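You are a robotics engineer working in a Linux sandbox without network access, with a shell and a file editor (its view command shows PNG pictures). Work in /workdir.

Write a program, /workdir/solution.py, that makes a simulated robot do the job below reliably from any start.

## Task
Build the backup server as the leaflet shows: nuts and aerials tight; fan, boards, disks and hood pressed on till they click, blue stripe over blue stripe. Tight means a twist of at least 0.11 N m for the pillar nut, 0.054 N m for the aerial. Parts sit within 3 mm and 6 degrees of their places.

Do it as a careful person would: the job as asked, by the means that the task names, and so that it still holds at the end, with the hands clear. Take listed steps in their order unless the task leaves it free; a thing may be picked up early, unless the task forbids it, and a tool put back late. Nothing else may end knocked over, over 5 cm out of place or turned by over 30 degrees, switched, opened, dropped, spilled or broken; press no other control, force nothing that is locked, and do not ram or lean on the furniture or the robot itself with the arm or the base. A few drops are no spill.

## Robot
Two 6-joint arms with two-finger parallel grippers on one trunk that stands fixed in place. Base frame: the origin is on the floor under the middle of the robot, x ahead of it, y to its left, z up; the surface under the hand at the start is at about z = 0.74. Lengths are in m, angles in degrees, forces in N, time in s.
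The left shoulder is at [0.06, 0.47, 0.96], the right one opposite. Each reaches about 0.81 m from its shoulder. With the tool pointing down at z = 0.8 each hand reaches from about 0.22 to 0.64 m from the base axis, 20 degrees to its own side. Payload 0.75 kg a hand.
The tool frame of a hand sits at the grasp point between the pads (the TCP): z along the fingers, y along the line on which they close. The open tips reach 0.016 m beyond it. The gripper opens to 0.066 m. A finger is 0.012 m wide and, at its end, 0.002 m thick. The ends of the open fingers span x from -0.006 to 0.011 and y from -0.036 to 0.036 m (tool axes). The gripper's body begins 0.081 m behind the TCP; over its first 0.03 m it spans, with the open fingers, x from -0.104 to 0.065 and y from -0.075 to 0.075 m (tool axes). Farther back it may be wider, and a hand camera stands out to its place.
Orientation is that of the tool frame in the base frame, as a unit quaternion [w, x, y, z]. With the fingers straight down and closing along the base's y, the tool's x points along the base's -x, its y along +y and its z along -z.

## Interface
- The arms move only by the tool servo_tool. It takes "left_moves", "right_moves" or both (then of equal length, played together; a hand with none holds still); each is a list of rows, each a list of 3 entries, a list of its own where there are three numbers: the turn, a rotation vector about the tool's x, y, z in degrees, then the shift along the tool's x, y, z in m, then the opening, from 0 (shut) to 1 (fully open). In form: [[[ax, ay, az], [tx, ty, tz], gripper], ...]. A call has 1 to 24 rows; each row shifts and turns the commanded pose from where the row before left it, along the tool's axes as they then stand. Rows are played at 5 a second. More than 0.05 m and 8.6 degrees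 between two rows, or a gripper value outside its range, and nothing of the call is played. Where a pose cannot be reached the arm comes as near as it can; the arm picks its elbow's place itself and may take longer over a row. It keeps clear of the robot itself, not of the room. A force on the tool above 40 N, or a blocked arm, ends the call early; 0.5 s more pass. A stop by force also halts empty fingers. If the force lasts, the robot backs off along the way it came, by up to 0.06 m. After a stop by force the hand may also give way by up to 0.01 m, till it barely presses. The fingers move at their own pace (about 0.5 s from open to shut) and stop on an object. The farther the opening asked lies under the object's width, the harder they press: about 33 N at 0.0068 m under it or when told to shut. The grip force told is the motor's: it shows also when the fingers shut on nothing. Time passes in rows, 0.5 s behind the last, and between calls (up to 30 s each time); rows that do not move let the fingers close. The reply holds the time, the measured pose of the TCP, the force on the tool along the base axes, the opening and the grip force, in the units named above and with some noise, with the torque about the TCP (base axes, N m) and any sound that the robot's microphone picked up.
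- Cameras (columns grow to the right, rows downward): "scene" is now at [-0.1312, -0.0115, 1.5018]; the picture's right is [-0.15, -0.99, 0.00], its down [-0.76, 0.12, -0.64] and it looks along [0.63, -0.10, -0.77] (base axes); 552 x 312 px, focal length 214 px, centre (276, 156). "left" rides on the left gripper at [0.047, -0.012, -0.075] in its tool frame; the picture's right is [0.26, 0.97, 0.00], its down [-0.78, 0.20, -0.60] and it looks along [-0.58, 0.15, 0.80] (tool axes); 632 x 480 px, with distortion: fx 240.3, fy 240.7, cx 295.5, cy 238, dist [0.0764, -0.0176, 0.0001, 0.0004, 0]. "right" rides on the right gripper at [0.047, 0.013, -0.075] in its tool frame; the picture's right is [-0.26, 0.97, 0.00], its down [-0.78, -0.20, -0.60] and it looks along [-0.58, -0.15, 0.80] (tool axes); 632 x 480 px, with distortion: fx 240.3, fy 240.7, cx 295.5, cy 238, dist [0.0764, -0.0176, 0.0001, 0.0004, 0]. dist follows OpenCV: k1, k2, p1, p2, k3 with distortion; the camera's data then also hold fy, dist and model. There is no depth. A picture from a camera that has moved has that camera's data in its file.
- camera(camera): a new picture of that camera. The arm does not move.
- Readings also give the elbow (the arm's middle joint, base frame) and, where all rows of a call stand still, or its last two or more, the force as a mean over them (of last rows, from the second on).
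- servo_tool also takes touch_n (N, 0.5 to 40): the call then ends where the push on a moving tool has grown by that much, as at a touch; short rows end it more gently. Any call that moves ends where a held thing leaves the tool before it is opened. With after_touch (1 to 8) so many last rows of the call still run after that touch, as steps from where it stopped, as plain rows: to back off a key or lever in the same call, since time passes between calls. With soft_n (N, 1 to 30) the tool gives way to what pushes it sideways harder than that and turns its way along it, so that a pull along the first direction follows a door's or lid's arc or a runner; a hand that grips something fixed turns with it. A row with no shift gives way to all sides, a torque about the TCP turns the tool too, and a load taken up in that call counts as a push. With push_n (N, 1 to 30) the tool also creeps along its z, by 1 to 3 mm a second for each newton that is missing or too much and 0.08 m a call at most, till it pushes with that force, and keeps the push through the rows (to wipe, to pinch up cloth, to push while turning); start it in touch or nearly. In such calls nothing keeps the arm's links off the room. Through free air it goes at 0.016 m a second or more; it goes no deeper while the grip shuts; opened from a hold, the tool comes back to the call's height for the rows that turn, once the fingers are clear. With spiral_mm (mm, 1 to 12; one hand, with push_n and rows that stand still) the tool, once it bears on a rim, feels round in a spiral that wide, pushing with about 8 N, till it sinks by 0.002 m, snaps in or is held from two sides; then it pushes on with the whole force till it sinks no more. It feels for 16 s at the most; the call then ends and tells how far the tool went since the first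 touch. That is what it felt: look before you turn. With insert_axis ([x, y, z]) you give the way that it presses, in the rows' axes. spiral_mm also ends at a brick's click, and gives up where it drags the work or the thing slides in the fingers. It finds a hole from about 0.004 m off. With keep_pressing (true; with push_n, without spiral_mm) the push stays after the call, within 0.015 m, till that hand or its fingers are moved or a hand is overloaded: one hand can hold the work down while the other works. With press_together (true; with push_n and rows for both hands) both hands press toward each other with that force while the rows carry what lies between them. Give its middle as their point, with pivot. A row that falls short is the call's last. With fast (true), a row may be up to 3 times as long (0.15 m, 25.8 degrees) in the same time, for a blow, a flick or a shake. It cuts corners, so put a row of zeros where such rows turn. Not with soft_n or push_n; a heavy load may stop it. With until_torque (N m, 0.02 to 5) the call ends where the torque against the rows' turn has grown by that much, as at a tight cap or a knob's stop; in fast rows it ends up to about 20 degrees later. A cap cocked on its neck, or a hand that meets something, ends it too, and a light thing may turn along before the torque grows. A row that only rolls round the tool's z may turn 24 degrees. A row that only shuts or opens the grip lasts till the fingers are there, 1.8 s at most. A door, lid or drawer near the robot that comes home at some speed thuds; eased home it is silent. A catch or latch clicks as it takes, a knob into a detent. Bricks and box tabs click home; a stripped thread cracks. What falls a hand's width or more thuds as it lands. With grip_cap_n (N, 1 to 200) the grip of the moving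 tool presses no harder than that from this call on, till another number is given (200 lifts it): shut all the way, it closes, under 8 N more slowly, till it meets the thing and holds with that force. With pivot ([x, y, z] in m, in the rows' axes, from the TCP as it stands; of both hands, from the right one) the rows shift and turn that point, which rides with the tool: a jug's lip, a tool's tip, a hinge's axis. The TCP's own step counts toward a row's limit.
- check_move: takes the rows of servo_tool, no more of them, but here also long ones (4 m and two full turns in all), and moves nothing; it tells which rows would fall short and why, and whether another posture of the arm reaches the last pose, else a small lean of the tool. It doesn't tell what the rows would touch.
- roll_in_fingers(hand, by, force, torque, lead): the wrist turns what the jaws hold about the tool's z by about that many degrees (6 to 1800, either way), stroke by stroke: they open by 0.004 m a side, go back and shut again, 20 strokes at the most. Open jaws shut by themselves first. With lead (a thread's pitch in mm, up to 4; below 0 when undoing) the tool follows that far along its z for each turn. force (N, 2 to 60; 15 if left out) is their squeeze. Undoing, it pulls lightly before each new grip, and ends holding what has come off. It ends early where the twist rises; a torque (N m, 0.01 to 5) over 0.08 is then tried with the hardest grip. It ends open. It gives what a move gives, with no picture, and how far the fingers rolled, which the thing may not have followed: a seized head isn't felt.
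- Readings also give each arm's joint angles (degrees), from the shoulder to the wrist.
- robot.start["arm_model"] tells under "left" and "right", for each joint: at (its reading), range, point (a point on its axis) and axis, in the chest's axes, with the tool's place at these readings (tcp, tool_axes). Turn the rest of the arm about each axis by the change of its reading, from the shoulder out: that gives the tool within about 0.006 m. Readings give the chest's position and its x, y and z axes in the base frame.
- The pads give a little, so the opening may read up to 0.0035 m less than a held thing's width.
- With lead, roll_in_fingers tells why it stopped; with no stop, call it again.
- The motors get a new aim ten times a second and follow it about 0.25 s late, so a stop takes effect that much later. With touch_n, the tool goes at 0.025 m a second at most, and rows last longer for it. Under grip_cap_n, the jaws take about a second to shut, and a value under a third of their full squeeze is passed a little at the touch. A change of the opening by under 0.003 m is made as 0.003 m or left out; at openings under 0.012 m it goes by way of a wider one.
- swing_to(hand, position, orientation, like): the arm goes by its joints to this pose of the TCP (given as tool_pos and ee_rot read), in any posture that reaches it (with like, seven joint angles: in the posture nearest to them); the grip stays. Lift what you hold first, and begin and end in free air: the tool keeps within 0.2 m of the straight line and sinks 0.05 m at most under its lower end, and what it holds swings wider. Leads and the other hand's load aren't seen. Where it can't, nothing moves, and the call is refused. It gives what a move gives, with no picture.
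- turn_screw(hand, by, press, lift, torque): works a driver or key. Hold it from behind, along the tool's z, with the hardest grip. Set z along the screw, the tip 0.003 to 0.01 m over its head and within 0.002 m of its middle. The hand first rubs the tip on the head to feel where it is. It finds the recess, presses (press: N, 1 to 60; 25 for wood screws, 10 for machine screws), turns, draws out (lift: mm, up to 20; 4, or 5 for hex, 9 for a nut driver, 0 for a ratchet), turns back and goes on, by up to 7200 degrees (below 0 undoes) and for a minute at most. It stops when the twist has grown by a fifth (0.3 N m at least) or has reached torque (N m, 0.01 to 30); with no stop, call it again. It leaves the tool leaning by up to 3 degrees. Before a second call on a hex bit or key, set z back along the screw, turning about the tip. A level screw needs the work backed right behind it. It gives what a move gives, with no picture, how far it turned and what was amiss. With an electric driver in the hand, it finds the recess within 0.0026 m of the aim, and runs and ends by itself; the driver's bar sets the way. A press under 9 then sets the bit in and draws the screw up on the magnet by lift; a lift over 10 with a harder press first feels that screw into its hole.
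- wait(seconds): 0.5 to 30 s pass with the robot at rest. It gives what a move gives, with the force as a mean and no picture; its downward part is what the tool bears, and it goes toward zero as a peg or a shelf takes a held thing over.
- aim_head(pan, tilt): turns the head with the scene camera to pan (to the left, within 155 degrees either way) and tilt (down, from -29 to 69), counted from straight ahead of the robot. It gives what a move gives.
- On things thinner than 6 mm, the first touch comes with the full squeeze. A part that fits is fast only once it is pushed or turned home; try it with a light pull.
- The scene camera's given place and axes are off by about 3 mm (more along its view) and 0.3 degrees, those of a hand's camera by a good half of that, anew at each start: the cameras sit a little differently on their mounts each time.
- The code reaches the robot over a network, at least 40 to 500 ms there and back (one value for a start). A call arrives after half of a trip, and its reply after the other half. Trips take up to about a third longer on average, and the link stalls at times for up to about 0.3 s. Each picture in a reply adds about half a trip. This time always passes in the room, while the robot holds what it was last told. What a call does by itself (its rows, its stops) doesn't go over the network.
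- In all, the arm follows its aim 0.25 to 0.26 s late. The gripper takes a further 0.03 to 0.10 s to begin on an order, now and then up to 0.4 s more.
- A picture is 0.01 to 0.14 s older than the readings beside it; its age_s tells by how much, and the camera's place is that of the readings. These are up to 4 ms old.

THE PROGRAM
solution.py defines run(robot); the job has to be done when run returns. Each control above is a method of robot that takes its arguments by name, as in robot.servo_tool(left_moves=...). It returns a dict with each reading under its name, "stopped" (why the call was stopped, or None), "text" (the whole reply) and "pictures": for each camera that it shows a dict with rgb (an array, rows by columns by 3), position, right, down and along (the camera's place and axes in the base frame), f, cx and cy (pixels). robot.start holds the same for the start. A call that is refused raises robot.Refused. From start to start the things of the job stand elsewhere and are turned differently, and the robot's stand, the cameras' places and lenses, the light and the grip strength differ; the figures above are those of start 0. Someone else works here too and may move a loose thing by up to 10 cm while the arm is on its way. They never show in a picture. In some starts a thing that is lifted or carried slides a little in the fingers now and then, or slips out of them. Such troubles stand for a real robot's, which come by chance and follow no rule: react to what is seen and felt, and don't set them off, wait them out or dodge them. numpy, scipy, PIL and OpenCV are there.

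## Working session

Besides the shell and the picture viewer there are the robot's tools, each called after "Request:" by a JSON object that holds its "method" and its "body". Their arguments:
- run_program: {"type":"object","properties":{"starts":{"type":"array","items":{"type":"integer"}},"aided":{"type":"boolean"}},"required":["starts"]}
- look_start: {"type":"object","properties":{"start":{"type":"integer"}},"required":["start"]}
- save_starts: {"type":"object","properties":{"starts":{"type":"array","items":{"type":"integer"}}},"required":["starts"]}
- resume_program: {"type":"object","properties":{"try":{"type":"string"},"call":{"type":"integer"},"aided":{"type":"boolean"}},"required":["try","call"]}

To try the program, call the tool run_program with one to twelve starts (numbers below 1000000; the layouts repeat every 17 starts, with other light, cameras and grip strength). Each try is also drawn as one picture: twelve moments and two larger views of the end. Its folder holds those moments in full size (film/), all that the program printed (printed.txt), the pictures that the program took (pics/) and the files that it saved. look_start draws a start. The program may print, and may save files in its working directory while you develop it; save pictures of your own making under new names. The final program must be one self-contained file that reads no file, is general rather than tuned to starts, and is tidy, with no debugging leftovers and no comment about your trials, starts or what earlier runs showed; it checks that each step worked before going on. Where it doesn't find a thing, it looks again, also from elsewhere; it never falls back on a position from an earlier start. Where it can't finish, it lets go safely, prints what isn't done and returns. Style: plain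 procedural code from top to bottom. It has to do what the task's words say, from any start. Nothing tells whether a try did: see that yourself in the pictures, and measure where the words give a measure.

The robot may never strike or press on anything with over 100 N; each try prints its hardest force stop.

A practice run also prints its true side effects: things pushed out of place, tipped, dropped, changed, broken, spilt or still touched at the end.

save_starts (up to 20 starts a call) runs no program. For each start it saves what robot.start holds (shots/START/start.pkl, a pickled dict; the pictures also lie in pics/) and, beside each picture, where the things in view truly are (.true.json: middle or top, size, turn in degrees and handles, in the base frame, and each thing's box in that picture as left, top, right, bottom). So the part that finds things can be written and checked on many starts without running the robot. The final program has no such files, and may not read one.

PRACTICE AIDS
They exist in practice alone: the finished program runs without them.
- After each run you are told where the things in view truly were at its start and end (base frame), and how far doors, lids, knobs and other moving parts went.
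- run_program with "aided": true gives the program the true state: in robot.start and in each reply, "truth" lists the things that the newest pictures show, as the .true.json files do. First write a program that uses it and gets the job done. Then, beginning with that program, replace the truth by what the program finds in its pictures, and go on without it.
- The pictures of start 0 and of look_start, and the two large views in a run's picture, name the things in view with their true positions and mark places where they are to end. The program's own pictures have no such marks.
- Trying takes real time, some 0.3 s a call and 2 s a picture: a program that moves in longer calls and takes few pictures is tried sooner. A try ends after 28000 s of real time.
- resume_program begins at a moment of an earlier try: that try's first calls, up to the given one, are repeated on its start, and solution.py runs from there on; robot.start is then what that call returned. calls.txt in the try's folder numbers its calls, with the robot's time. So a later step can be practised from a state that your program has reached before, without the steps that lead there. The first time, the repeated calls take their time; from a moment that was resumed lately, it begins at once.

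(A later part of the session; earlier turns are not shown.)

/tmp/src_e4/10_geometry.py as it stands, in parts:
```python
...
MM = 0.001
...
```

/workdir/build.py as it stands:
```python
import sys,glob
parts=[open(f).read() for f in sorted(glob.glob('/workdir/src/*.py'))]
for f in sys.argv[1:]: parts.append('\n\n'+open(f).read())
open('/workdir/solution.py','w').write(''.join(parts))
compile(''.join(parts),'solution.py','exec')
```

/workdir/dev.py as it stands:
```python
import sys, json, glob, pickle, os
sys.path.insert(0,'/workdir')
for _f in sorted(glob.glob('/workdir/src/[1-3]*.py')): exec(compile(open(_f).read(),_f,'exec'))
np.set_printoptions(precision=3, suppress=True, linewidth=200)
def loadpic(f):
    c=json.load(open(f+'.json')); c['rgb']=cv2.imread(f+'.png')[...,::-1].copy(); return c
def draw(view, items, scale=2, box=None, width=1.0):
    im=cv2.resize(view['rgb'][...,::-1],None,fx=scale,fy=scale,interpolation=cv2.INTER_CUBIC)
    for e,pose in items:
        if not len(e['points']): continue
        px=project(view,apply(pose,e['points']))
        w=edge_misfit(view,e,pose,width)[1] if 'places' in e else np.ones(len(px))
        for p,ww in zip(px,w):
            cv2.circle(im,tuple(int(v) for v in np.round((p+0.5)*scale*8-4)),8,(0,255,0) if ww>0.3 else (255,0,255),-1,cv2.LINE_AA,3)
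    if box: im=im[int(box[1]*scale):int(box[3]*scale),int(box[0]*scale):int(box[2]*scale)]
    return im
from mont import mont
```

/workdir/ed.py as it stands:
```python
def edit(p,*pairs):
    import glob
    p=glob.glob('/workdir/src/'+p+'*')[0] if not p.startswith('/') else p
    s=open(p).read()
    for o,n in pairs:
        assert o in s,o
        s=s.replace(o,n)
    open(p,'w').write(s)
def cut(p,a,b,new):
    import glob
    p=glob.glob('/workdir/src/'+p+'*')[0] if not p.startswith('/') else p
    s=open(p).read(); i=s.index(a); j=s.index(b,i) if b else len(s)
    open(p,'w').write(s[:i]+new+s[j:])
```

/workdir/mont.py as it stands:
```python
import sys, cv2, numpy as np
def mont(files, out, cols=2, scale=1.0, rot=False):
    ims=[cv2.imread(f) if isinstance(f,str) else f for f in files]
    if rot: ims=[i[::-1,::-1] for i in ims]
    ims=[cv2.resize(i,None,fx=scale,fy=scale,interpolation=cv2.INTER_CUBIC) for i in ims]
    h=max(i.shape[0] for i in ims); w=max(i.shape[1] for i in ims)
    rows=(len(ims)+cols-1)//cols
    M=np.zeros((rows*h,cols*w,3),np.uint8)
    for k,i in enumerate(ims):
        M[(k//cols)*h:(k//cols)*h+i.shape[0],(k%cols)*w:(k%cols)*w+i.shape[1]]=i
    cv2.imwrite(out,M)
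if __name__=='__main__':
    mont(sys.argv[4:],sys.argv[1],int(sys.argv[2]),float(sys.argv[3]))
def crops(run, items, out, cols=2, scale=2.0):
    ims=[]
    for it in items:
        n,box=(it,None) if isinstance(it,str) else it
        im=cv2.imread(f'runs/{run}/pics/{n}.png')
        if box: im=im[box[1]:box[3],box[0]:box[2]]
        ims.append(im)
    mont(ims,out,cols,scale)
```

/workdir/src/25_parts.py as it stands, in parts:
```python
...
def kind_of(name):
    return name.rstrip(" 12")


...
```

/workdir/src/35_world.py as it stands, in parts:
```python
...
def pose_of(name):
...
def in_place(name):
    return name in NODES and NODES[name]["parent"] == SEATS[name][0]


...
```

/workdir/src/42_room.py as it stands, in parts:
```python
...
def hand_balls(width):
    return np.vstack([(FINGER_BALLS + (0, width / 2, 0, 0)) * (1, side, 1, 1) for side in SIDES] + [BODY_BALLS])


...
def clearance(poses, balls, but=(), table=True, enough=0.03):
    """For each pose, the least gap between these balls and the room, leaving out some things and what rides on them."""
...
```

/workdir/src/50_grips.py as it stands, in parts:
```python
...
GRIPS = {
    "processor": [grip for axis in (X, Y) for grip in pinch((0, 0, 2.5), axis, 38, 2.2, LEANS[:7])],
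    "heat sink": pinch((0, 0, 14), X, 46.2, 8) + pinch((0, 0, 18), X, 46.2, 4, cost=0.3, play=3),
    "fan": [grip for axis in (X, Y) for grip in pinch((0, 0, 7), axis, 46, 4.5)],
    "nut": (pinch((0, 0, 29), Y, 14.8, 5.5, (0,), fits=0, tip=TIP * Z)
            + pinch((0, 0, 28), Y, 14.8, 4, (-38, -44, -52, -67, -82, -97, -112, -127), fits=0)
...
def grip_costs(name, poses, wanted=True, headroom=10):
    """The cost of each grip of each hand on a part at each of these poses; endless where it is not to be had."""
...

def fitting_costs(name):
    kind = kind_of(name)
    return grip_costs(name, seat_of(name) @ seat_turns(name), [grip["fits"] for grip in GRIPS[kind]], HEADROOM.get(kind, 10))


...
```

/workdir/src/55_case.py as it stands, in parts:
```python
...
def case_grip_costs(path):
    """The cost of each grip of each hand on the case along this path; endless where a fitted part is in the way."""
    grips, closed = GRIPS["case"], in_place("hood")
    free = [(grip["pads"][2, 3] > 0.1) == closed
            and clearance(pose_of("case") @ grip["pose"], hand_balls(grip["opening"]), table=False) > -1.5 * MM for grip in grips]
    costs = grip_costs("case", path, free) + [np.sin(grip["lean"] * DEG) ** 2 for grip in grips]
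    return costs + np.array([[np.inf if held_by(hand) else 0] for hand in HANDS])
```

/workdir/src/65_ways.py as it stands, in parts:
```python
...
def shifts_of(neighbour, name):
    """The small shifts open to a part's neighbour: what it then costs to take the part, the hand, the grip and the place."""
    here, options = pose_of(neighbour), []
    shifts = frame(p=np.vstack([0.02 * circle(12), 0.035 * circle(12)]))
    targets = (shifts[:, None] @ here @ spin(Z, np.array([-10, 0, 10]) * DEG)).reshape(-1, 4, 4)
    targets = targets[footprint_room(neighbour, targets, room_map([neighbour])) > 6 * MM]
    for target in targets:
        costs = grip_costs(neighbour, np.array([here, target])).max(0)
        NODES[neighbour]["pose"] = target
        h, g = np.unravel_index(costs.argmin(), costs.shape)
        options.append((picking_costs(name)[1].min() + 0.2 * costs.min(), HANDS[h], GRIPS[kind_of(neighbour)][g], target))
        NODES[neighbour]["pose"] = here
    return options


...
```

```bash
cd /workdir && cat > /tmp/e.py <<'E'
from ed import *
edit('65',('''    for target in targets:
        costs = grip_costs(neighbour, np.array([here, target])).max(0)
''','''    for target in targets:
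        costs = grip_costs(neighbour, np.array([here, target]), unblocked(neighbour)).max(0)
'''))
edit('55',('''    grips, closed = GRIPS["case"], in_place("hood")
    free = [(grip["pads"][2, 3] > 0.1) == closed
            and clearance(pose_of("case") @ grip["pose"], hand_balls(grip["opening"]), table=False) > -1.5 * MM for grip in grips]
''','''    grips = GRIPS["case"]
    free = unblocked("case") & [(grip["pads"][2, 3] > 0.1) == in_place("hood") for grip in grips]
'''))
edit('50',('''def fitting_costs(name):
''','''def unblocked(name):
    """For each grip on a thing, whether what rides on the thing leaves room for it."""
    return np.array([clearance(pose_of(name) @ grip["pose"], hand_balls(grip["opening"]), table=False) > -1.5 * MM
                     for grip in GRIPS[kind_of(name)]])


def fitting_costs(name):
'''))
E
PYTHONPATH=. python3 /tmp/e.py; python3 mock.py 10; cat exp/dev.py exp/fitlog.py
```

```text
10 fan:l8 v case:l-24@45 ->0.36,-0.00,10 proc:r0 heat:l0 ROOMinf peg :r16 >1.0 nut :r-67 v nut :r0 nut :r-52 v nut :r0 fan:l0 wire:l-8 memo:l0 memo:l0 disk:l0 disk:l-8 hood:r0 aeri:r0 aeri:r-20 aeri:l0 OK | calls 769 rows 3994 est 1414s cpu 54
# ---- development harness (not part of the final program)
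import pickle, time, os
_LOG=[None]; _N=[0]; _TRUTH={}
KIND={'server case':'case','server hood':'hood','slotted holder':'card holder','peg holder':'peg holder','cooling fan':'fan','pillar nut':'nut','heat sink':'heat sink','processor':'processor','aerial':'aerial','hard disk':'disk','memory module':'memory','wireless card':'wireless card'}
np.set_printoptions(precision=2,suppress=True,linewidth=200)
def log(*a):
    if _LOG[0] is None: _LOG[0]=open('log.txt','a')
    _LOG[0].write(' '.join(map(str,('[%d]'%_N[0],)+a))+'\n'); _LOG[0].flush()
def say(*a): log(*a); print(*a)
def tw(T): t=to_twist(T); return np.round(np.r_[t[:3]/MM,t[3:]/DEG],1)
class Spy:
    def __init__(s,r): s.r=r; s.start=r.start; s.Refused=r.Refused
    def __getattr__(s,k):
        def f(**kw):
            _N[0]+=1; rep=getattr(s.r,k)(**kw)
            if rep.get('truth') is not None and rep.get('pictures'): _TRUTH['now']=rep['truth']
            lines=[l for l in rep.get('text','').replace('. ','.\n').split('\n') if any(w in l.lower() for w in ('click','snap','thud','crack','sound','heard','left the','slid','slip'))]
            if rep.get('stopped') or lines: log('   <%s>'%k,rep.get('stopped'),lines)
            return rep
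        return f
def save(tag):
    pickle.dump((NODES,DOUBT,ARMS,{k:v for k,v in SESSION.items() if k!='robot'},_N[0]),open('ck_%s.pkl'%tag.replace(' ','_'),'wb')); log('CHECKPOINT',tag,'call',_N[0])
def load(robot,path):
    n,d,a,s,c=pickle.load(open(path,'rb')); NODES.update(n); DOUBT[:]=d; ARMS.update(a)
    for h in HANDS:
        ARMS[h].setdefault('drift',np.zeros(6))
        if held_by(h): ARMS[h]['grip']=next(g for g in GRIPS[kind_of(held_by(h))] if np.allclose(g['pose'],ARMS[h]['grip']['pose']))
    pass; SESSION.update(dict(astray=set(),dim=set(),origins={},misses=[]),**s); SESSION.update(robot=Spy(robot),heard=""); _N[0]=c
def truth(name):
    ts=[t for t in _TRUTH.get('now',[]) if KIND.get(t['name'])==kind_of(name)]
    if not ts or name not in NODES: return None
    c=apply(pose_of(name),(shape_of(name)['low']+shape_of(name)['high'])/2); t=min(ts,key=lambda t:norm(t['centre']-c))
    return 'true %s yaw %s tilt %s est-true %s'%(t['centre'],t['yaw'],t['tilt'],np.round((c-t['centre'])/MM,0))
_notice=notice; _take_view=take_view; _fit_thing=fit_thing; _LAST={}
def fit_thing(view,name,*a,**k):
    _LAST['fit']=f=_fit_thing(view,name,*a,**k); return f
def notice(view,name,*a,**k):
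    r=_notice(view,name,*a,**k); f=_LAST['fit']
    if view.get('call')==_N[0] and not SESSION.get('quiet'):
        log('   see',name,r,f and 'share %.2f n %d surprise %.1f %s'%(f['share'],len(f['edges']['points']),f['surprise'],np.round(np.r_[f['twist'][:3]/MM,f['twist'][3:]/DEG],1)))
        if f:
            im=view.setdefault('drawn',cv2.resize(view['rgb'][...,::-1],None,fx=2,fy=2,interpolation=cv2.INTER_CUBIC)); e=f['edges']
            for p,w in zip(project(view,apply(f['pose'],e['points'])),edge_misfit(view,e,f['pose'],1.0)[1]):
                cv2.circle(im,tuple(int(v) for v in np.round((p+0.5)*16-4)),8,(0,255,0) if w>0.3 else (255,0,255),-1,cv2.LINE_AA,3)
            cv2.imwrite('see_%04d.jpg'%_N[0],im)
    return r
def take_view(hand):
    v=_take_view(hand); v['call']=_N[0]; return v
def state(h): a=ARMS[h]; return 'F %s T %s w %.1f sq %.0f'%(a['force'],a['torque'],a['width']/MM,a['squeeze'])
def _wrap(fname,after=None):
    f=globals()[fname]
    def g(*a,**k):
        d=lambda x: x if isinstance(x,str) else ('lean %s w %.0f at %s'%(x['lean'],x['width']/MM,np.round(x['pads'][:3,3]/MM)) if isinstance(x,dict) else (np.round(np.r_[x[:3,3]/MM,heading(x)/DEG,np.arccos(np.clip(x[2,2],-1,1))/DEG]).astype(int) if getattr(x,'shape',0)==(4,4) else (x if np.isscalar(x) else '.')))
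        log(fname,*[d(x) for x in a]); t=time.time(); r=f(*a,**k)
        if after: log('  ',fname,'done %.0fs'%(time.time()-t),after(*a))
        return r
    globals()[fname]=g
_wrap('pick',lambda h,n,*a:(state(h),tw(NODES[n]['pose']@ARMS[h]['grip']['pose'])))
_wrap('put',lambda h,*a:state(h)); _wrap('let_go',lambda h,*a:state(h)); _wrap('plan_case_path',lambda *a:''); _wrap('next_hop',lambda *a:'')
def rel(n,seat): t=off_seat(n,seat); return np.round(np.r_[t[:3]/MM,t[3:]/DEG],1)
def inhand(h): return tw(NODES[held_by(h)]['pose']@ARMS[h]['grip']['pose']) if held_by(h) else None
_roll=roll
def roll(h,angle,*a):
    r=_roll(h,angle,*a); log('     roll %.0f twist %.2f w %.1f'%(angle/DEG,twist_on(h),ARMS[h]['width']/MM)); return r
_push=push_down
def push_down(h,seat,height,force,*a):
    r=_push(h,seat,height,force,*a); n=held_by(h); log('     push to %.1f %dN ->'%(height/MM,force),rel(n,SEATS[n][1])[:3],np.round(r[3:]/DEG,1),state(h)); return r
_watch=watch
def watch(h):
    n=held_by(h); a=rel(n,SEATS[n][1]); _watch(h); log('   WATCH',n,a,'->',rel(n,SEATS[n][1]))
_wrap('square_up',lambda h:inhand(h)); _wrap('start_thread',lambda h,s:state(h)); _wrap('take_again',lambda h,n,*a:(state(h),np.round(between(h,n)[:3,3]/MM,1),truth(n)))
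_wrap('line_up',lambda h,*a:inhand(h)); [_wrap(k,lambda n,v:n in NODES and (NODES[n]['parent'],np.round(pose_of(n)[:3,3]/MM),np.round(pose_of(n)[2,2],2),truth(n))) for k in ('find_small','find_large')]; _wrap('lose');  _wrap('set_down'); _wrap('step_back')
_wrap('draw_case',lambda p:(tw(inverse(pose_of('case'))@p[-1]),truth('case')))
_look=look
def look(h,*n):
    v=_look(h,*n); k=held_by(h)
    if k=='case': T=pose_of(k); log('     carrying',np.round(np.r_[T[:3,3]/MM,heading(T)/DEG,T[2,:2]/DEG],1),inhand(h),'load %.1f'%ARMS[h]['load'],state(h),truth(k))
    elif k: log('     held',k,inhand(h),truth(k))
    return v
_move=move; MOVES=[]
def move(h,stops,pace=0.03,free=True):
    import inspect
    q0=ARMS[h]['joints'].copy(); sl=ARMS[h]['slack'].copy(); _move(h,stops,pace,free); a=ARMS[h]
    e=jacobian(h,stops[-1])[:3]@(a['joints']-stops[-1])
    with open('moves.pkl','ab') as f: pickle.dump(dict(n=_N[0],hand=h,start=([q0]+stops)[-2],q0=q0,goal=stops[-1],aim=a['aim'].copy(),got=a['joints'].copy(),slack=sl,load=a['load'],wrench=on_part(h,stops[-1],a['load']*Z),held=held_by(h),free=free,pace=pace,by=inspect.stack()[1].function),f)
_build_in=build_in
def build_in(n):
    t=time.time(); c=_N[0]; r=_build_in(n); log('BUILT',n,r,'calls',_N[0]-c,'real %.0f'%(time.time()-t),truth(n)); save('done '+n); return r
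_print=print
_SET=[0]; MAXSET=[8]
def print(*a):
    log('PRINT',*a); _print('[%d]'%_N[0],*a)
    if str(a[0]).startswith('Setback'):
        _SET[0]+=1; save('setback%d'%_SET[0])
        if _SET[0]>=MAXSET[0]: raise RuntimeError('too many setbacks')
def say(*a): print(*a)
_wake=wake_arms
def wake_arms(r): _wake(Spy(r))
_survey=first_survey
def first_survey(): _survey(); save('survey')
_run=run
def run(r):
    try: _run(r)
    except RuntimeError as e: _print('ABORT',e)
_close=close_on
def close_on(h,n,g):
    try: _close(h,n,g)
    except Trouble: log('   MISSED',n,'wanted %.1f'%(g['width']/MM),_W[0]); raise
_W=[None]; _sw=set_width
def set_width(h,w):
    _sw(h,w)
    if w==0: _W[0]=state(h)
```

```bash
cd /workdir && python3 build.py exp/dev.py exp/fitlog.py
```

```text
(no output)
```

Request:
{"method": "run_program", "body": {"starts": [78,79,80,68,69,70,71,72], "aided": true}}

```text
start 78: the program ran to its end; ended at 1057 s after 610 calls; force stops 0; side effects: none; picture: runs/054_start78/film.png
truly, at the start (base frame, m): server case middle [0.449, 0.006, 0.757], turned 0.0 degrees; processor middle [0.233, -0.073, 0.764], turned -80.0 degrees; heat sink middle [0.255, 0.1, 0.753], turned 95.0 degrees; pillar nut middle [0.54, -0.119, 0.747], turned 69.0 degrees; pillar nut middle [0.21, -0.209, 0.747], turned 170.0 degrees; cooling fan middle [0.24, 0.018, 0.746], turned 142.0 degrees; memory module middle [0.336, 0.235, 0.769], turned -95.0 degrees; memory module middle [0.333, 0.191, 0.769], turned -95.0 degrees; wireless card middle [0.271, 0.218, 0.77], turned -95.0 degrees; hard disk middle [0.453, 0.226, 0.789], turned -95.0 degrees; hard disk middle [0.449, 0.182, 0.789], turned -95.0 degrees; server hood middle [0.404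, -0.201, 0.792], turned 102.0 degrees; aerial middle [0.255, -0.208, 0.796], turned -80.0 degrees; aerial middle [0.263, -0.252, 0.796], turned -80.0 degrees; peg holder middle [0.247, -0.159, 0.751], turned -80.0 degrees; slotted holder middle [0.384, 0.209, 0.754], turned -95.0 degrees
truly, at the end (base frame, m): server case middle [0.281, 0.016, 0.757], turned 6.0 degrees; heat sink middle [0.249, 0.013, 0.775], turned -175.0 degrees; pillar nut middle [0.253, -0.031, 0.783], turned 12.0 degrees; pillar nut middle [0.244, 0.057, 0.783], turned 43.0 degrees; cooling fan middle [0.249, 0.013, 0.79], turned 96.0 degrees; memory module middle [0.336, 0.235, 0.769], turned -95.0 degrees; memory module middle [0.332, 0.191, 0.769], turned -95.0 degrees; wireless card middle [0.219, -0.045, 0.768], turned 6.0 degrees; hard disk middle [0.453, 0.226, 0.789], turned -95.0 degrees; hard disk middle [0.449, 0.182, 0.789], turned -95.0 degrees; server hood middle [0.404, -0.201, 0.792], turned 102.0 degrees; aerial middle [0.28, -0.237, 0.796], turned -71.0 degrees; aerial middle [0.295, -0.279, 0.796], turned -71.0 degrees; slotted holder middle [0.384, 0.209, 0.754], turned -95.0 degrees; peg holder middle [0.264, -0.19, 0.751], turned -71.0 degrees; leaflet middle [0.684, 0.037, 0.873], turned -89.0 degrees
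truly, parts that move: brown pizza box left front ear turns from 90 (shut) to 0 (open) degrees: -0 at the start, -0 to -0 on the way, -0 at the end; brown pizza box inner wall turns from 90 (shut) to 0 (open) degrees: -0 at the start, -0 to -0 on the way, -0 at the end; brown pizza box wall top turns from 90 (shut) to 0 (open) degrees: -0 at the start, -0 to -0 on the way, -0 at the end
[537] Setback with the memory 1: no grip leads the memory 1 to its seat
[557] Setback with the memory 1: no grip leads the memory 1 to its seat
[557] Setback with the memory 1: no grip leads the memory 1 to its seat
[574] Setback with the memory 1: no grip leads the memory 1 to its seat
[574] Setback with the memory 1: no grip leads the memory 1 to its seat
[591] Setback with the memory 1: no grip leads the memory 1 to its seat
[591] Setback with the memory 1: no grip leads the memory 1 to its seat
[610] Setback with the memory 1: no grip leads the memory 1 to its seat
ABORT too many setbacks

start 79: the program ran to its end; ended at 1289 s after 671 calls; force stops 0; side effects: none; picture: runs/054_start79/film.png
truly, at the start (base frame, m): server case middle [0.526, 0.024, 0.757], turned -92.0 degrees; processor middle [0.3, -0.076, 0.764], turned -87.0 degrees; heat sink middle [0.3, 0.107, 0.753], turned -88.0 degrees; pillar nut middle [0.272, 0.22, 0.747], turned 148.0 degrees; pillar nut middle [0.237, 0.202, 0.747], turned -156.0 degrees; cooling fan middle [0.311, -0.007, 0.746], turned -86.0 degrees; memory module middle [0.401, 0.262, 0.769], turned -79.0 degrees; memory module middle [0.41, 0.219, 0.769], turned -79.0 degrees; wireless card middle [0.344, 0.228, 0.77], turned -79.0 degrees; hard disk middle [0.516, 0.285, 0.789], turned -79.0 degrees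; hard disk middle [0.525, 0.241, 0.789], turned -79.0 degrees; server hood middle [0.48, -0.185, 0.792], turned -1.0 degrees; aerial middle [0.308, -0.213, 0.796], turned -87.0 degrees; aerial middle [0.31, -0.258, 0.796], turned -87.0 degrees; slotted holder middle [0.454, 0.25, 0.754], turned -79.0 degrees; webcam middle [0.375, 0.425, 0.749], turned -6.0 degrees
truly, at the end (base frame, m): server case middle [0.375, 0.056, 0.757], turned -114.0 degrees; heat sink middle [0.388, 0.087, 0.775], turned 66.0 degrees; pillar nut middle [0.348, 0.104, 0.783], turned 76.0 degrees; cooling fan middle [0.269, 0.283, 0.746], turned -90.0 degrees; memory module middle [0.401, 0.262, 0.769], turned -79.0 degrees; memory module middle [0.41, 0.219, 0.769], turned -79.0 degrees; wireless card middle [0.344, 0.228, 0.77], turned -79.0 degrees; hard disk middle [0.516, 0.285, 0.789], turned -79.0 degrees; hard disk middle [0.525, 0.241, 0.789], turned -79.0 degrees; server hood middle [0.48, -0.185, 0.792], turned -1.0 degrees; aerial middle [0.308, -0.213, 0.796], turned -87.0 degrees; aerial middle [0.31, -0.258, 0.796], turned -87.0 degrees; webcam middle [0.375, 0.425, 0.749], turned -6.0 degrees; brown pizza box left front ear middle [0.328, 0.581, 0.741], turned to -0.0 degrees (shut 90.0, open 0.0); brown pizza box inner wall middle [0.435, 0.524, 0.741], turned to -0.0 degrees (shut 90.0, open 0.0); brown pizza box wall top middle [0.435, 0.552, 0.741], turned to -0.0 degrees (shut 90.0, open 0.0)
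truly, parts that move: brown pizza box left front ear turns from 90 (shut) to 0 (open) degrees: -0 at the start, -0 to -0 on the way, -0 at the end; brown pizza box inner wall turns from 90 (shut) to 0 (open) degrees: -0 at the start, -0 to -0 on the way, -0 at the end; brown pizza box wall top turns from 90 (shut) to 0 (open) degrees: -0 at the start, -0 to -0 on the way, -0 at the end
[292] Setback with the nut 2: the nut 2 is not where it was
[347] Setback with the nut 2: nowhere to be seen: nut 2
[401] Setback with the nut 2: nowhere to be seen: nut 2
[455] Setback with the nut 2: nowhere to be seen: nut 2
[509] Setback with the nut 2: nowhere to be seen: nut 2
[563] Setback with the nut 2: nowhere to be seen: nut 2
[617] Setback with the nut 2: nowhere to be seen: nut 2
[671] Setback with the nut 2: nowhere to be seen: nut 2
ABORT too many setbacks

start 80: the program ran to its end; ended at 1759 s after 902 calls; force stops 0; side effects: none; picture: runs/054_start80/film.png
truly, at the start (base frame, m): server case middle [0.492, 0.134, 0.757], turned -85.0 degrees; processor middle [0.306, 0.035, 0.764], turned -86.0 degrees; heat sink middle [0.267, 0.197, 0.753], turned -176.0 degrees; pillar nut middle [0.339, 0.163, 0.747], turned 179.0 degrees; pillar nut middle [0.238, 0.071, 0.747], turned 48.0 degrees; cooling fan middle [0.363, 0.129, 0.746], turned 173.0 degrees; memory module middle [0.395, 0.339, 0.769], turned -78.0 degrees; memory module middle [0.404, 0.296, 0.769], turned -78.0 degrees; wireless card middle [0.337, 0.304, 0.77], turned -78.0 degrees; hard disk middle [0.509, 0.362, 0.789], turned -78.0 degrees; hard disk middle [0.518, 0.319, 0.789], turned -78.0 degrees; server hood middle [0.475, -0.072, 0.792], turned 6.0 degrees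; aerial middle [0.316, -0.102, 0.796], turned -86.0 degrees; aerial middle [0.319, -0.146, 0.796], turned -86.0 degrees; slotted holder middle [0.448, 0.327, 0.754], turned -78.0 degrees; webcam middle [0.375, 0.525, 0.749], turned -6.0 degrees
truly, at the end (base frame, m): server case middle [0.429, 0.156, 0.757], turned 24.0 degrees; server hood middle [0.429, 0.156, 0.802], turned 24.0 degrees; aerial middle [0.339, 0.172, 0.882], turned 98.0 degrees; aerial middle [0.476, 0.234, 0.882], turned 113.0 degrees; webcam middle [0.375, 0.525, 0.749], turned -6.0 degrees; slotted holder middle [0.447, 0.327, 0.754], turned -78.0 degrees; brown pizza box left front ear middle [0.328, 0.681, 0.741], turned to -0.0 degrees (shut 90.0, open 0.0); brown pizza box inner wall middle [0.435, 0.624, 0.741], turned to -0.0 degrees (shut 90.0, open 0.0); usb hub middle [0.505, 0.53, 0.748], turned 5.0 degrees; brown pizza box wall top middle [0.435, 0.652, 0.741], turned to -0.0 degrees (shut 90.0, open 0.0); brown pizza box front wall middle [0.435, 0.681, 0.741], turned to -0.0 degrees (shut 90.0, open 0.0); brown pizza box left side middle [0.328, 0.788, 0.741], turned to -0.0 degrees (shut 90.0, open 0.0); brown pizza box right front ear middle [0.542, 0.681, 0.741], turned to -0.0 degrees (shut 90.0, open 0.0)
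truly, parts that move: brown pizza box left front ear turns from 90 (shut) to 0 (open) degrees: -0 at the start, -0 to -0 on the way, -0 at the end; brown pizza box inner wall turns from 90 (shut) to 0 (open) degrees: -0 at the start, -0 to -0 on the way, -0 at the end; brown pizza box wall top turns from 90 (shut) to 0 (open) degrees: -0 at the start, -0 to -0 on the way, -0 at the end; brown pizza box front wall turns from 90 (shut) to 0 (open) degrees: -0 at the start, -0 to -0 on the way, -0 at the end; brown pizza box left side turns from 90 (shut) to 0 (open) degrees: -0 at the start, -0 to -0 on the way, -0 at the end; brown pizza box right front ear turns from 90 (shut) to 0 (open) degrees: -0 at the start, -0 to -0 on the way, -0 at the end
[537] Setback with the disk 1: the disk 1 is not where it was
[902] The server is built.

start 68: the program ran to its end; ended at 1620 s after 843 calls; force stops 1, the hardest at 40 N; side effects: none; picture: runs/054_start68/film.png
truly, at the start (base frame, m): server case middle [0.513, -0.009, 0.757], turned -96.0 degrees; processor middle [0.313, -0.097, 0.764], turned -91.0 degrees; heat sink middle [0.309, 0.056, 0.753], turned -94.0 degrees; pillar nut middle [0.382, -0.076, 0.747], turned 24.0 degrees; pillar nut middle [0.234, -0.302, 0.747], turned -164.0 degrees; cooling fan middle [0.331, -0.012, 0.746], turned -92.0 degrees; memory module middle [0.359, 0.196, 0.769], turned -85.0 degrees; memory module middle [0.363, 0.153, 0.769], turned -85.0 degrees; wireless card middle [0.298, 0.17, 0.77], turned -85.0 degrees; hard disk middle [0.476, 0.206, 0.789], turned -85.0 degrees; hard disk middle [0.479, 0.162, 0.789], turned -85.0 degrees; server hood middle [0.461, -0.218, 0.792], turned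 -2.0 degrees; aerial middle [0.312, -0.234, 0.796], turned -91.0 degrees; aerial middle [0.311, -0.279, 0.796], turned -91.0 degrees; peg holder middle [0.312, -0.184, 0.751], turned -91.0 degrees; slotted holder middle [0.41, 0.178, 0.754], turned -85.0 degrees
truly, at the end (base frame, m): server case middle [0.306, 0.008, 0.757], turned 169.0 degrees; wireless card middle [0.383, 0.05, 0.768], turned 170.0 degrees; server hood middle [0.306, 0.008, 0.802], turned 169.0 degrees; aerial middle [0.37, -0.057, 0.882], turned 20.0 degrees; aerial middle [0.223, -0.029, 0.882], turned 50.0 degrees; brown pizza box left front ear middle [0.328, 0.531, 0.741], turned to -0.0 degrees (shut 90.0, open 0.0); webcam middle [0.382, 0.375, 0.749], turned -5.0 degrees; brown pizza box inner wall middle [0.435, 0.474, 0.741], turned to -0.0 degrees (shut 90.0, open 0.0); brown pizza box wall top middle [0.435, 0.502, 0.741], turned to -0.0 degrees (shut 90.0, open 0.0); brown pizza box front wall middle [0.435, 0.531, 0.741], turned to -0.0 degrees (shut 90.0, open 0.0); brown pizza box left side middle [0.328, 0.638, 0.741], turned to -0.0 degrees (shut 90.0, open 0.0); brown pizza box middle [0.435, 0.638, 0.741], turned 0.0 degrees; usb hub middle [0.505, 0.38, 0.748], turned 5.0 degrees; brown pizza box right front ear middle [0.542, 0.531, 0.741], turned to -0.0 degrees (shut 90.0, open 0.0); peg holder middle [0.311, -0.187, 0.751], turned -91.0 degrees; brown pizza box right side middle [0.542, 0.638, 0.741], turned to -0.0 degrees (shut 90.0, open 0.0)
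truly, parts that move: brown pizza box left front ear turns from 90 (shut) to 0 (open) degrees: -0 at the start, -0 to -0 on the way, -0 at the end; brown pizza box inner wall turns from 90 (shut) to 0 (open) degrees: -0 at the start, -0 to -0 on the way, -0 at the end; brown pizza box wall top turns from 90 (shut) to 0 (open) degrees: -0 at the start, -0 to -0 on the way, -0 at the end; brown pizza box front wall turns from 90 (shut) to 0 (open) degrees: -0 at the start, -0 to -0 on the way, -0 at the end; brown pizza box left side turns from 90 (shut) to 0 (open) degrees: -0 at the start, -0 to -0 on the way, -0 at the end; brown pizza box right front ear turns from 90 (shut) to 0 (open) degrees: -0 at the start, -0 to -0 on the way, -0 at the end; brown pizza box right side turns from 90 (shut) to 0 (open) degrees: -0 at the start, -0 to -0 on the way, -0 at the end
[843] The server is built.

start 69: the program ran to its end; ended at 1459 s after 868 calls; force stops 0; side effects: none; picture: runs/054_start69/film.png
truly, at the start (base frame, m): server case middle [0.557, -0.017, 0.757], turned -83.0 degrees; processor middle [0.338, -0.078, 0.764], turned -98.0 degrees; heat sink middle [0.387, 0.008, 0.753], turned -95.0 degrees; pillar nut middle [0.323, -0.147, 0.761], turned 60.0 degrees; pillar nut middle [0.353, -0.249, 0.747], turned -175.0 degrees; cooling fan middle [0.372, 0.125, 0.746], turned -19.0 degrees; memory module middle [0.462, 0.257, 0.769], turned -95.0 degrees; memory module middle [0.458, 0.213, 0.769], turned -95.0 degrees; wireless card middle [0.397, 0.24, 0.77], turned -95.0 degrees; hard disk middle [0.578, 0.247, 0.789], turned -95.0 degrees; hard disk middle [0.575, 0.203, 0.789], turned -95.0 degrees; server hood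 middle [0.524, -0.247, 0.792], turned 2.0 degrees; aerial middle [0.319, -0.214, 0.796], turned -98.0 degrees; aerial middle [0.312, -0.258, 0.796], turned -98.0 degrees; peg holder middle [0.326, -0.164, 0.751], turned -98.0 degrees; slotted holder middle [0.509, 0.231, 0.754], turned -95.0 degrees
truly, at the end (base frame, m): server case middle [0.359, 0.073, 0.757], turned -3.0 degrees; server hood middle [0.359, 0.073, 0.802], turned -4.0 degrees; aerial middle [0.288, 0.13, 0.882], turned 131.0 degrees; aerial middle [0.438, 0.12, 0.882], turned 118.0 degrees; brown pizza box left front ear middle [0.378, 0.531, 0.741], turned to -0.0 degrees (shut 90.0, open 0.0); webcam middle [0.425, 0.375, 0.749], turned -6.0 degrees; brown pizza box left side middle [0.378, 0.638, 0.741], turned to -0.0 degrees (shut 90.0, open 0.0); brown pizza box inner wall middle [0.485, 0.474, 0.741], turned to -0.0 degrees (shut 90.0, open 0.0); brown pizza box wall top middle [0.485, 0.502, 0.741], turned to -0.0 degrees (shut 90.0, open 0.0); brown pizza box front wall middle [0.485, 0.531, 0.741], turned to -0.0 degrees (shut 90.0, open 0.0); brown pizza box middle [0.485, 0.638, 0.741], turned 0.0 degrees; usb hub middle [0.555, 0.38, 0.748], turned 5.0 degrees; brown pizza box left back ear middle [0.378, 0.745, 0.741], turned to 0.0 degrees (shut 90.0, open 0.0); peg holder middle [0.325, -0.165, 0.751], turned -99.0 degrees; brown pizza box right front ear middle [0.592, 0.531, 0.741], turned to -0.0 degrees (shut 90.0, open 0.0); slotted holder middle [0.509, 0.231, 0.754], turned -95.0 degrees
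truly, parts that move: brown pizza box left front ear turns from 90 (shut) to 0 (open) degrees: -0 at the start, -0 to -0 on the way, -0 at the end; brown pizza box left side turns from 90 (shut) to 0 (open) degrees: -0 at the start, -0 to -0 on the way, -0 at the end; brown pizza box inner wall turns from 90 (shut) to 0 (open) degrees: -0 at the start, -0 to -0 on the way, -0 at the end; brown pizza box wall top turns from 90 (shut) to 0 (open) degrees: -0 at the start, -0 to -0 on the way, -0 at the end; brown pizza box front wall turns from 90 (shut) to 0 (open) degrees: -0 at the start, -0 to -0 on the way, -0 at the end; brown pizza box left back ear turns from 90 (shut) to 0 (open) degrees: 0 at the start, 0 to 0 on the way, 0 at the end; brown pizza box right front ear turns from 90 (shut) to 0 (open) degrees: -0 at the start, -0 to -0 on the way, -0 at the end
[868] The server is built.

start 70: the program ran to its end; ended at 1772 s after 1038 calls; force stops 0; side effects: none; picture: runs/054_start70/film.png
truly, at the start (base frame, m): server case middle [0.599, 0.05, 0.757], turned 0.0 degrees; processor middle [0.357, -0.026, 0.764], turned -88.0 degrees; heat sink middle [0.442, 0.122, 0.753], turned -6.0 degrees; pillar nut middle [0.567, 0.16, 0.747], turned 75.0 degrees; pillar nut middle [0.338, 0.152, 0.747], turned -118.0 degrees; cooling fan middle [0.365, 0.057, 0.746], turned 8.0 degrees; memory module middle [0.487, 0.291, 0.769], turned -84.0 degrees; memory module middle [0.492, 0.247, 0.769], turned -84.0 degrees; wireless card middle [0.427, 0.263, 0.77], turned -84.0 degrees; hard disk middle [0.604, 0.302, 0.789], turned -84.0 degrees; hard disk middle [0.608, 0.258, 0.789], turned -84.0 degrees; server hood middle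 [0.569, -0.158, 0.792], turned -23.0 degrees; aerial middle [0.361, -0.163, 0.796], turned -88.0 degrees; aerial middle [0.363, -0.208, 0.796], turned -88.0 degrees; peg holder middle [0.36, -0.113, 0.751], turned -88.0 degrees; slotted holder middle [0.539, 0.274, 0.754], turned -84.0 degrees
truly, at the end (base frame, m): server case middle [0.41, 0.205, 0.757], turned 3.0 degrees; server hood middle [0.41, 0.205, 0.802], turned 3.0 degrees; aerial middle [0.332, 0.253, 0.882], turned 78.0 degrees; aerial middle [0.482, 0.261, 0.882], turned -87.0 degrees; brown pizza box left front ear middle [0.428, 0.581, 0.741], turned to -0.0 degrees (shut 90.0, open 0.0); webcam middle [0.475, 0.425, 0.749], turned -6.0 degrees; brown pizza box inner wall middle [0.535, 0.524, 0.741], turned to -0.0 degrees (shut 90.0, open 0.0); brown pizza box left side middle [0.428, 0.688, 0.741], turned to -0.0 degrees (shut 90.0, open 0.0); brown pizza box wall top middle [0.535, 0.552, 0.741], turned to -0.0 degrees (shut 90.0, open 0.0); brown pizza box front wall middle [0.535, 0.581, 0.741], turned to -0.0 degrees (shut 90.0, open 0.0); slotted holder middle [0.553, 0.322, 0.754], turned -99.0 degrees; usb hub middle [0.605, 0.43, 0.748], turned 5.0 degrees
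truly, parts that move: brown pizza box left front ear turns from 90 (shut) to 0 (open) degrees: -0 at the start, -0 to -0 on the way, -0 at the end; brown pizza box inner wall turns from 90 (shut) to 0 (open) degrees: -0 at the start, -0 to -0 on the way, -0 at the end; brown pizza box left side turns from 90 (shut) to 0 (open) degrees: -0 at the start, -0 to -0 on the way, -0 at the end; brown pizza box wall top turns from 90 (shut) to 0 (open) degrees: -0 at the start, -0 to -0 on the way, -0 at the end; brown pizza box front wall turns from 90 (shut) to 0 (open) degrees: -0 at the start, -0 to -0 on the way, -0 at the end
[496] Setback with the memory 1: the memory 1 does not go home
[500] Setback with the memory 1: the case is not where it was
[553] Setback with the memory 1: the memory 1 does not go home
[583] Setback with the memory 2: the card holder is not where it was
[617] Setback with the memory 2: the fingers do not get round the memory 2
[625] Setback with the memory 2: the fingers do not get round the memory 2
[634] Setback with the memory 2: the fingers do not get round the memory 2
[1038] The server is built.

start 71: the program ran to its end; ended at 1612 s after 953 calls; force stops 0; side effects: none; picture: runs/054_start71/film.png
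truly, at the start (base frame, m): server case middle [0.547, 0.045, 0.757], turned -92.0 degrees; processor middle [0.318, -0.053, 0.764], turned -82.0 degrees; heat sink middle [0.342, 0.106, 0.753], turned -90.0 degrees; pillar nut middle [0.394, 0.161, 0.747], turned -158.0 degrees; pillar nut middle [0.382, -0.191, 0.747], turned 4.0 degrees; cooling fan middle [0.413, -0.054, 0.746], turned -97.0 degrees; memory module middle [0.431, 0.277, 0.769], turned -95.0 degrees; memory module middle [0.427, 0.233, 0.769], turned -95.0 degrees; wireless card middle [0.366, 0.261, 0.77], turned -95.0 degrees; hard disk middle [0.547, 0.266, 0.789], turned -95.0 degrees; hard disk middle [0.543, 0.223, 0.789], turned -95.0 degrees; server hood middle [0.544, -0.185, 0.792], turned -5.0 degrees; aerial middle [0.338, -0.189, 0.796], turned -82.0 degrees; aerial middle [0.344, -0.234, 0.796], turned -82.0 degrees; slotted holder middle [0.478, 0.251, 0.754], turned -95.0 degrees; peg holder middle [0.331, -0.14, 0.751], turned -82.0 degrees
truly, at the end (base frame, m): server case middle [0.414, 0.03, 0.757], turned 109.0 degrees; server hood middle [0.414, 0.03, 0.802], turned 109.0 degrees; aerial middle [0.333, 0.158, 0.746], turned -94.0 degrees; aerial middle [0.344, -0.234, 0.796], turned -82.0 degrees; peg holder middle [0.33, -0.14, 0.751], turned -82.0 degrees; slotted holder middle [0.478, 0.251, 0.754], turned -95.0 degrees; leaflet middle [0.779, 0.073, 0.873], turned -92.0 degrees; webcam middle [0.425, 0.425, 0.749], turned -6.0 degrees
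truly, parts that move: brown pizza box left front ear turns from 90 (shut) to 0 (open) degrees: -0 at the start, -0 to -0 on the way, -0 at the end; brown pizza box inner wall turns from 90 (shut) to 0 (open) degrees: -0 at the start, -0 to -0 on the way, -0 at the end; brown pizza box wall top turns from 90 (shut) to 0 (open) degrees: -0 at the start, -0 to -0 on the way, -0 at the end
[801] Setback with the aerial 1: the aerial 1 is not where it was
[848] Setback with the aerial 1: no grip leads the aerial 1 to its seat
[890] Setback with the aerial 1: no grip leads the aerial 1 to its seat
[890] Setback with the aerial 1: no grip leads the aerial 1 to its seat
[914] Setback with the aerial 1: no grip leads the aerial 1 to its seat
[934] Setback with the aerial 1: no grip leads the aerial 1 to its seat
[953] Setback with the aerial 1: no grip leads the aerial 1 to its seat
[953] Setback with the aerial 1: no grip leads the aerial 1 to its seat
ABORT too many setbacks

start 72: the program ran to its end; ended at 1794 s after 950 calls; force stops 0; side effects: none; picture: runs/054_start72/film.png
truly, at the start (base frame, m): server case middle [0.478, 0.067, 0.757], turned 92.0 degrees; processor middle [0.351, 0.012, 0.764], turned -89.0 degrees; heat sink middle [0.339, 0.17, 0.753], turned -162.0 degrees; pillar nut middle [0.308, -0.23, 0.747], turned 170.0 degrees; pillar nut middle [0.294, -0.178, 0.747], turned -96.0 degrees; cooling fan middle [0.319, 0.28, 0.746], turned -115.0 degrees; memory module middle [0.456, 0.328, 0.769], turned -95.0 degrees; memory module middle [0.452, 0.284, 0.769], turned -95.0 degrees; wireless card middle [0.391, 0.312, 0.77], turned -95.0 degrees; hard disk middle [0.573, 0.317, 0.789], turned -95.0 degrees;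 hard disk middle [0.568, 0.273, 0.789], turned -95.0 degrees; server hood middle [0.536, -0.127, 0.792], turned 0.0 degrees; aerial middle [0.354, -0.125, 0.796], turned -89.0 degrees; aerial middle [0.355, -0.17, 0.796], turned -89.0 degrees; peg holder middle [0.353, -0.075, 0.751], turned -89.0 degrees; slotted holder middle [0.503, 0.301, 0.754], turned -95.0 degrees
truly, at the end (base frame, m): server case middle [0.402, 0.162, 0.757], turned 81.0 degrees; server hood middle [0.402, 0.162, 0.802], turned 81.0 degrees; aerial middle [0.339, 0.096, 0.882], turned -15.0 degrees; aerial middle [0.323, 0.312, 0.746], turned 109.0 degrees; slotted holder middle [0.505, 0.307, 0.754], turned -98.0 degrees; peg holder middle [0.353, -0.076, 0.751], turned -89.0 degrees; webcam middle [0.425, 0.475, 0.749], turned -6.0 degrees; usb hub middle [0.555, 0.48, 0.748], turned 5.0 degrees; leaflet middle [0.794, -0.003, 0.873], turned -82.0 degrees
truly, parts that move: brown pizza box left front ear turns from 90 (shut) to 0 (open) degrees: -0 at the start, -0 to -0 on the way, -0 at the end
[659] Setback with the aerial 1: the aerial 1 is not where it was
[852] Setback with the aerial 2: the aerial 2 is not where it was
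[898] Setback with the aerial 2: no grip leads the aerial 2 to its seat
[915] Setback with the aerial 2: no grip leads the aerial 2 to its seat
[915] Setback with the aerial 2: no grip leads the aerial 2 to its seat
[933] Setback with the aerial 2: no grip leads the aerial 2 to its seat
[933] Setback with the aerial 2: no grip leads the aerial 2 to its seat
[950] Setback with the aerial 2: no grip leads the aerial 2 to its seat
ABORT too many setbacks
```

```bash
cd /workdir; cat lg.sh; ./lg.sh 054_start78 470 612 | cut -c1-220 | head -80
```

```text
#!/bin/bash
# lg.sh RUN from to [all]
f=$(ls -d runs/$1*)/log.txt
if [ -z "$4" ]; then
awk -F'[][]' -v a=$2 -v b=$3 '$2>=a && $2<=b' $f | grep -v "see .* True share 0.[5-9].*surprise [0-2]" | grep -v "let_go\|next_hop\|plan_case_path \.\|step_back\|  roll " | sed 's/  */ /g; s/array(//g' | cut -c1-150
else awk -F'[][]' -v a=$2 -v b=$3 '$2>=a && $2<=b' $f | sed 's/  */ /g; s/array(//g' | cut -c1-150; fi
[470] held fan [-0.5 -0.1 -0.8 0.2 0. -0. ] true [0.325, -0.025, 0.828] yaw 103.0 tilt 1 est-true [1. 1. 0.]
[472] see fan False share 0.30 n 145 surprise 1.1 [-0.1 -0. 0.3 -0. -0.1 -0.1]
[472] see fan False share 0.27 n 101 surprise 2.2 [ -1.2 0. -3.2 0. -16.4 0.2]
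[472] held fan [-0.5 -0.1 -0.8 0.2 0. -0. ] true [0.324, -0.026, 0.8] yaw 104.0 tilt 1 est-true [ 0. 0. -0.]
[473] line_up done 9s [-0.5 -0.1 -0.8 0.2 0. -0. ]
[474] push to 0.1 2N -> [-0.1 -0.9 0.8] [-0. -0.3 -0.1] F [1.1 1. 8.1] T [-0.09 -0.02 -0.05] w 44.8 sq 34
[475] push to 0.0 9N -> [-0. -1. 0.8] [-0.1 -0. 0.2] F [-2.8 -4.8 12.4] T [ 0.01 -0.05 -0.05] w 44.8 sq 34
[476] push to 0.0 14N -> [-0.1 -1. 0.6] [ 0. -0. 0.2] F [-1.1 -2.1 16.7] T [-0.11 -0.01 0. ] w 44.8 sq 33
[477] <servo_tool> None ['heard: snap']
[477] push to 0.0 19N -> [ 0.4 -0.9 -0.3] [-0. 0. 0.1] F [ 1. 1.3 23.4] T [-0.04 -0.19 -0.02] w 44.8 sq 33
[481] see case True share 0.72 n 874 surprise 3.0 [-0.4 -0.1 0.9 -0. 0. -0.1]
[481] BUILT fan True calls 25 real 33 true [0.323, -0.025, 0.79] yaw 104.0 tilt 0 est-true [0. 0. 0.]
[481] CHECKPOINT done fan call 481
[481] plan_case_path done 3s 
[481] draw_case .
[481] pick left case [355 -17 740 14 0] lean -8 w 16 at [45. 0. 22.]
[491] see case True share 0.47 n 641 surprise 1.3 [-0.2 -0.1 -0.3 -0.1 -0. -0. ]
[495] pick done 16s ('F [ 0.6 -1.6 -1.1] T [ 0.01 -0.08 -0.06] w 15.9 sq 33', [ 0.3, 0. , -0.1, 0. , -0.1, 0. ]))
[497] see case True share 0.39 n 621 surprise 0.4 [ 0.4 -0.8 -0.5 -0.3 -0.6 0.4]
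[497] carrying [352.9 3.4 741.1 14.2 0.3 -0.3] [ 0.7 -0. -0. 0.7 0.2 -0.3] load 5.0 F [ 6.2 -10.4 -5.9] T [ 0.02 -0.2 0.17] w 15.9 sq 33 true [0.352, 
[499] see case True share 0.41 n 628 surprise 0.1 [ 0.1 -0.1 -0.2 -0.1 -0.2 0. ]
[499] carrying [344.9 23.5 741.3 6.2 0.4 -0.2] [ 0.7 0. -0. 0.9 0.3 -0.3] load 5.0 F [ 2.6 -5. -5.9] T [ 0.09 -0.48 0.12] w 15.9 sq 34 true [0.344, 0.
[501] see case True share 0.42 n 618 surprise 0.1 [-0.1 -0. 0.1 -0. 0.2 -0. ]
[501] carrying [310.3 23.7 741.6 5. 0.5 -0. ] [ 0.7 -0. 0. 0.7 0.3 -0.3] load 5.0 F [ 6. -6.9 -5.6] T [-0.01 -0.21 0.04] w 15.9 sq 34 true [0.309, 0.0
[503] see case True share 0.42 n 615 surprise 0.2 [ 0. 0.1 -0.1 -0.3 0. -0.2]
[503] carrying [284.9 15.7 741.7 4.8 0.6 -0.3] [ 0.6 -0.1 0.1 0.6 0.6 -0.1] load 5.0 F [ 5.7 -5.1 -6. ] T [-0.08 -0.34 0.03] w 15.9 sq 33 true [0.284,
[505] see case True share 0.42 n 626 surprise 0.2 [ 0.1 0. -0.4 0.1 -0.4 -0.1]
[505] carrying [279.2 14.3 742.6 3.7 0.7 -0.1] [0.6 0. 0.2 1. 0.5 0. ] load 5.0 F [ 1.4 -0.3 -11.6] T [ 0.12 -0.48 0.07] w 15.9 sq 33 true [0.278, 0.0
[510] draw_case done 44s ([ 3.9, -0.3, -0. , 0. , -0. , -0.3]), 'true [0.278, 0.015, 0.757] yaw 4.0 tilt 0 est-true [ 1. -0. 0.]')
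[510] pick left wireless card [272 218 754 -94 0] lean 8 w 4 at [ 0. 0. 25.]
[516] see wireless card True share 0.43 n 93 surprise 1.1 [ 0. -0.3 0. -0.1 -0.2 -0. ]
[518] pick done 7s ('F [ 1.4 -1.3 2.8] T [ 0.07 -0.04 0.06] w 2.7 sq 33', [-0.7, -0. , -0.4, -0. , -0.1, -0. ]))
[520] held wireless card [-0.7 -0. -0.4 -0. -0.1 -0. ] true [0.271, 0.217, 0.8] yaw -94.0 tilt 1 est-true [1. 1. 0.]
[520] line_up left [-68 -55 12 0 0] 0.0101 False
[525] held wireless card [-0.6 -0. -0.4 -0. -0.1 -0. ] true [0.217, -0.044, 0.808] yaw 4.0 tilt 1 est-true [-1. -0. -1.]
[527] held wireless card [-0.6 -0. -0.4 -0. -0.1 -0. ] true [0.216, -0.044, 0.782] yaw 4.0 tilt 0 est-true [-1. -0. -1.]
[529] line_up done 17s [-0.6 -0. -0.4 -0. -0.1 -0. ]
[530] push to 3.6 2N -> [-1. -0.2 4. ] [-0.1 0. 0. ] F [-0.1 -0.1 6.4] T [ 0.16 0. -0.05] w 2.7 sq 33
[531] push to 0.0 3N -> [-1.1 -0.4 3. ] [-0. 0. 0.] F [-0.6 3.2 8.2] T [0.26 0.05 0. ] w 2.7 sq 33
[532] push to 0.0 3N -> [-1.1 -0.3 1. ] [-0.2 -0.1 0.1] F [-0.5 2. 6.5] T [-0.07 -0.08 -0.02] w 2.7 sq 33
[533] <servo_tool> None ['heard: snap']
[533] push to 0.0 9N -> [-1.1 -0.2 -1.5] [0.2 0.1 0.1] F [-2.3 3.7 8.3] T [-0.09 -0.06 0.05] w 2.7 sq 33
[537] see case True share 0.76 n 500 surprise 3.3 [ 0.1 0.8 0.2 0. -0. -0.2]
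[537] BUILT wireless card True calls 56 real 86 true [0.214, -0.044, 0.768] yaw 4.0 tilt 1 est-true [ 0. -0. 1.]
[537] CHECKPOINT done wireless card call 537
[537] PRINT Setback with the memory 1: no grip leads the memory 1 to its seat
[537] CHECKPOINT setback1 call 537
[538] plan_case_path done 2s 
[538] draw_case .
[538] pick left case [278 15 740 4 0] lean 0 w 16 at [45. 0. 22.]
[546] see case True share 0.46 n 680 surprise 1.2 [ 0.2 0.1 0.1 -0.2 -0. -0. ]
[548] pick done 13s ('F [-1.3 5. 3.3] T [-0.16 0.31 0.06] w 15.9 sq 33', [-0.2, -0. , 0.2, 0. , 0. , 0. ]))
[550] see case True share 0.35 n 648 surprise 0.4 [ 0.4 -0.6 -0.6 -0.6 -0.6 -0.1]
[550] carrying [285.6 22.7 740.4 8.4 0. 0. ] [ 0.1 -0.1 0.4 0.6 0.6 0.1] load 5.0 F [ 1.2 -5.4 -11.1] T [-0.17 -0.19 -0.02] w 15.9 sq 33 true [0.285, 
[552] see case True share 0.37 n 639 surprise 0.1 [ 0.1 -0.1 -0.3 0.1 -0.3 0.1]
[552] carrying [294.5 25.8 740.9 9.1 0.5 -0.2] [0.1 0. 0.4 0.9 0.6 0. ] load 5.0 F [ -0.2 -2.1 -11.2] T [ 0.16 -0.17 0.05] w 15.9 sq 33 true [0.294, 0
[557] draw_case done 29s ([-1.1, -2.6, -0. , 0. , -0. , -0.3]), 'true [0.294, 0.026, 0.757] yaw 9.0 tilt 0 est-true [ 1. -0. 0.]')
[557] PRINT Setback with the memory 1: no grip leads the memory 1 to its seat
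[557] CHECKPOINT setback2 call 557
[557] PRINT Setback with the memory 1: no grip leads the memory 1 to its seat
[557] CHECKPOINT setback3 call 557
[557] plan_case_path done 2s 
[557] draw_case .
[557] pick left case [295 26 740 9 0] lean 0 w 16 at [45. 0. 22.]
[563] see case True share 0.46 n 696 surprise 1.5 [ 0.1 0.1 -0.4 -0.1 -0. -0. ]
[565] pick done 8s ('F [ 0. -1. 4.7] T [ 0.07 0.17 -0.02] w 15.9 sq 33', [-0.4, -0. , -0.1, 0. , -0.1, 0. ]))
[567] see case True share 0.35 n 639 surprise 0.4 [ 0.3 -0.9 -0.2 -0.6 -0.5 0.3]
[567] carrying [290.1 21. 740.7 5.1 0.2 0. ] [-0.1 -0. -0.2 0.5 0.5 -0.3] load 5.0 F [-2.5 6.6 -4.3] T [-0.15 -0.1 0.16] w 15.9 sq 33 true [0.29, 0.02
[569] see case True share 0.35 n 638 surprise 0.1 [ 0.1 0.1 -0.2 0. -0.2 -0.1]
[569] carrying [288.2 19.4 741.2 4.5 0.6 -0.3] [-0.1 0. -0.2 0.7 0.4 -0.2] load 5.0 F [ 5.6 -6.7 -11.3] T [ 0.1 -0.21 -0.06] w 15.9 sq 33 true [0.288,
[574] draw_case done 23s ([-1.4, -1.5, -0.1, 0. , 0. , -0.2]), 'true [0.287, 0.02, 0.757] yaw 4.0 tilt 0 est-true [ 1. -1. 1.]')
[574] PRINT Setback with the memory 1: no grip leads the memory 1 to its seat
[574] CHECKPOINT setback4 call 574
[574] PRINT Setback with the memory 1: no grip leads the memory 1 to its seat
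[574] CHECKPOINT setback5 call 574
[574] plan_case_path done 2s 
[574] draw_case .
[574] pick left case [288 20 740 4 0] lean 0 w 16 at [45. 0. 22.]
[580] see case True share 0.46 n 693 surprise 0.6 [ 0. -0.1 -0.1 -0. -0. -0. ]
[582] pick done 8s ('F [ 1.2 -3.2 7.9] T [0.28 0.01 0.16] w 15.9 sq 33', [-0.5, 0. , -0.3, 0. , -0. , -0. ]))
```

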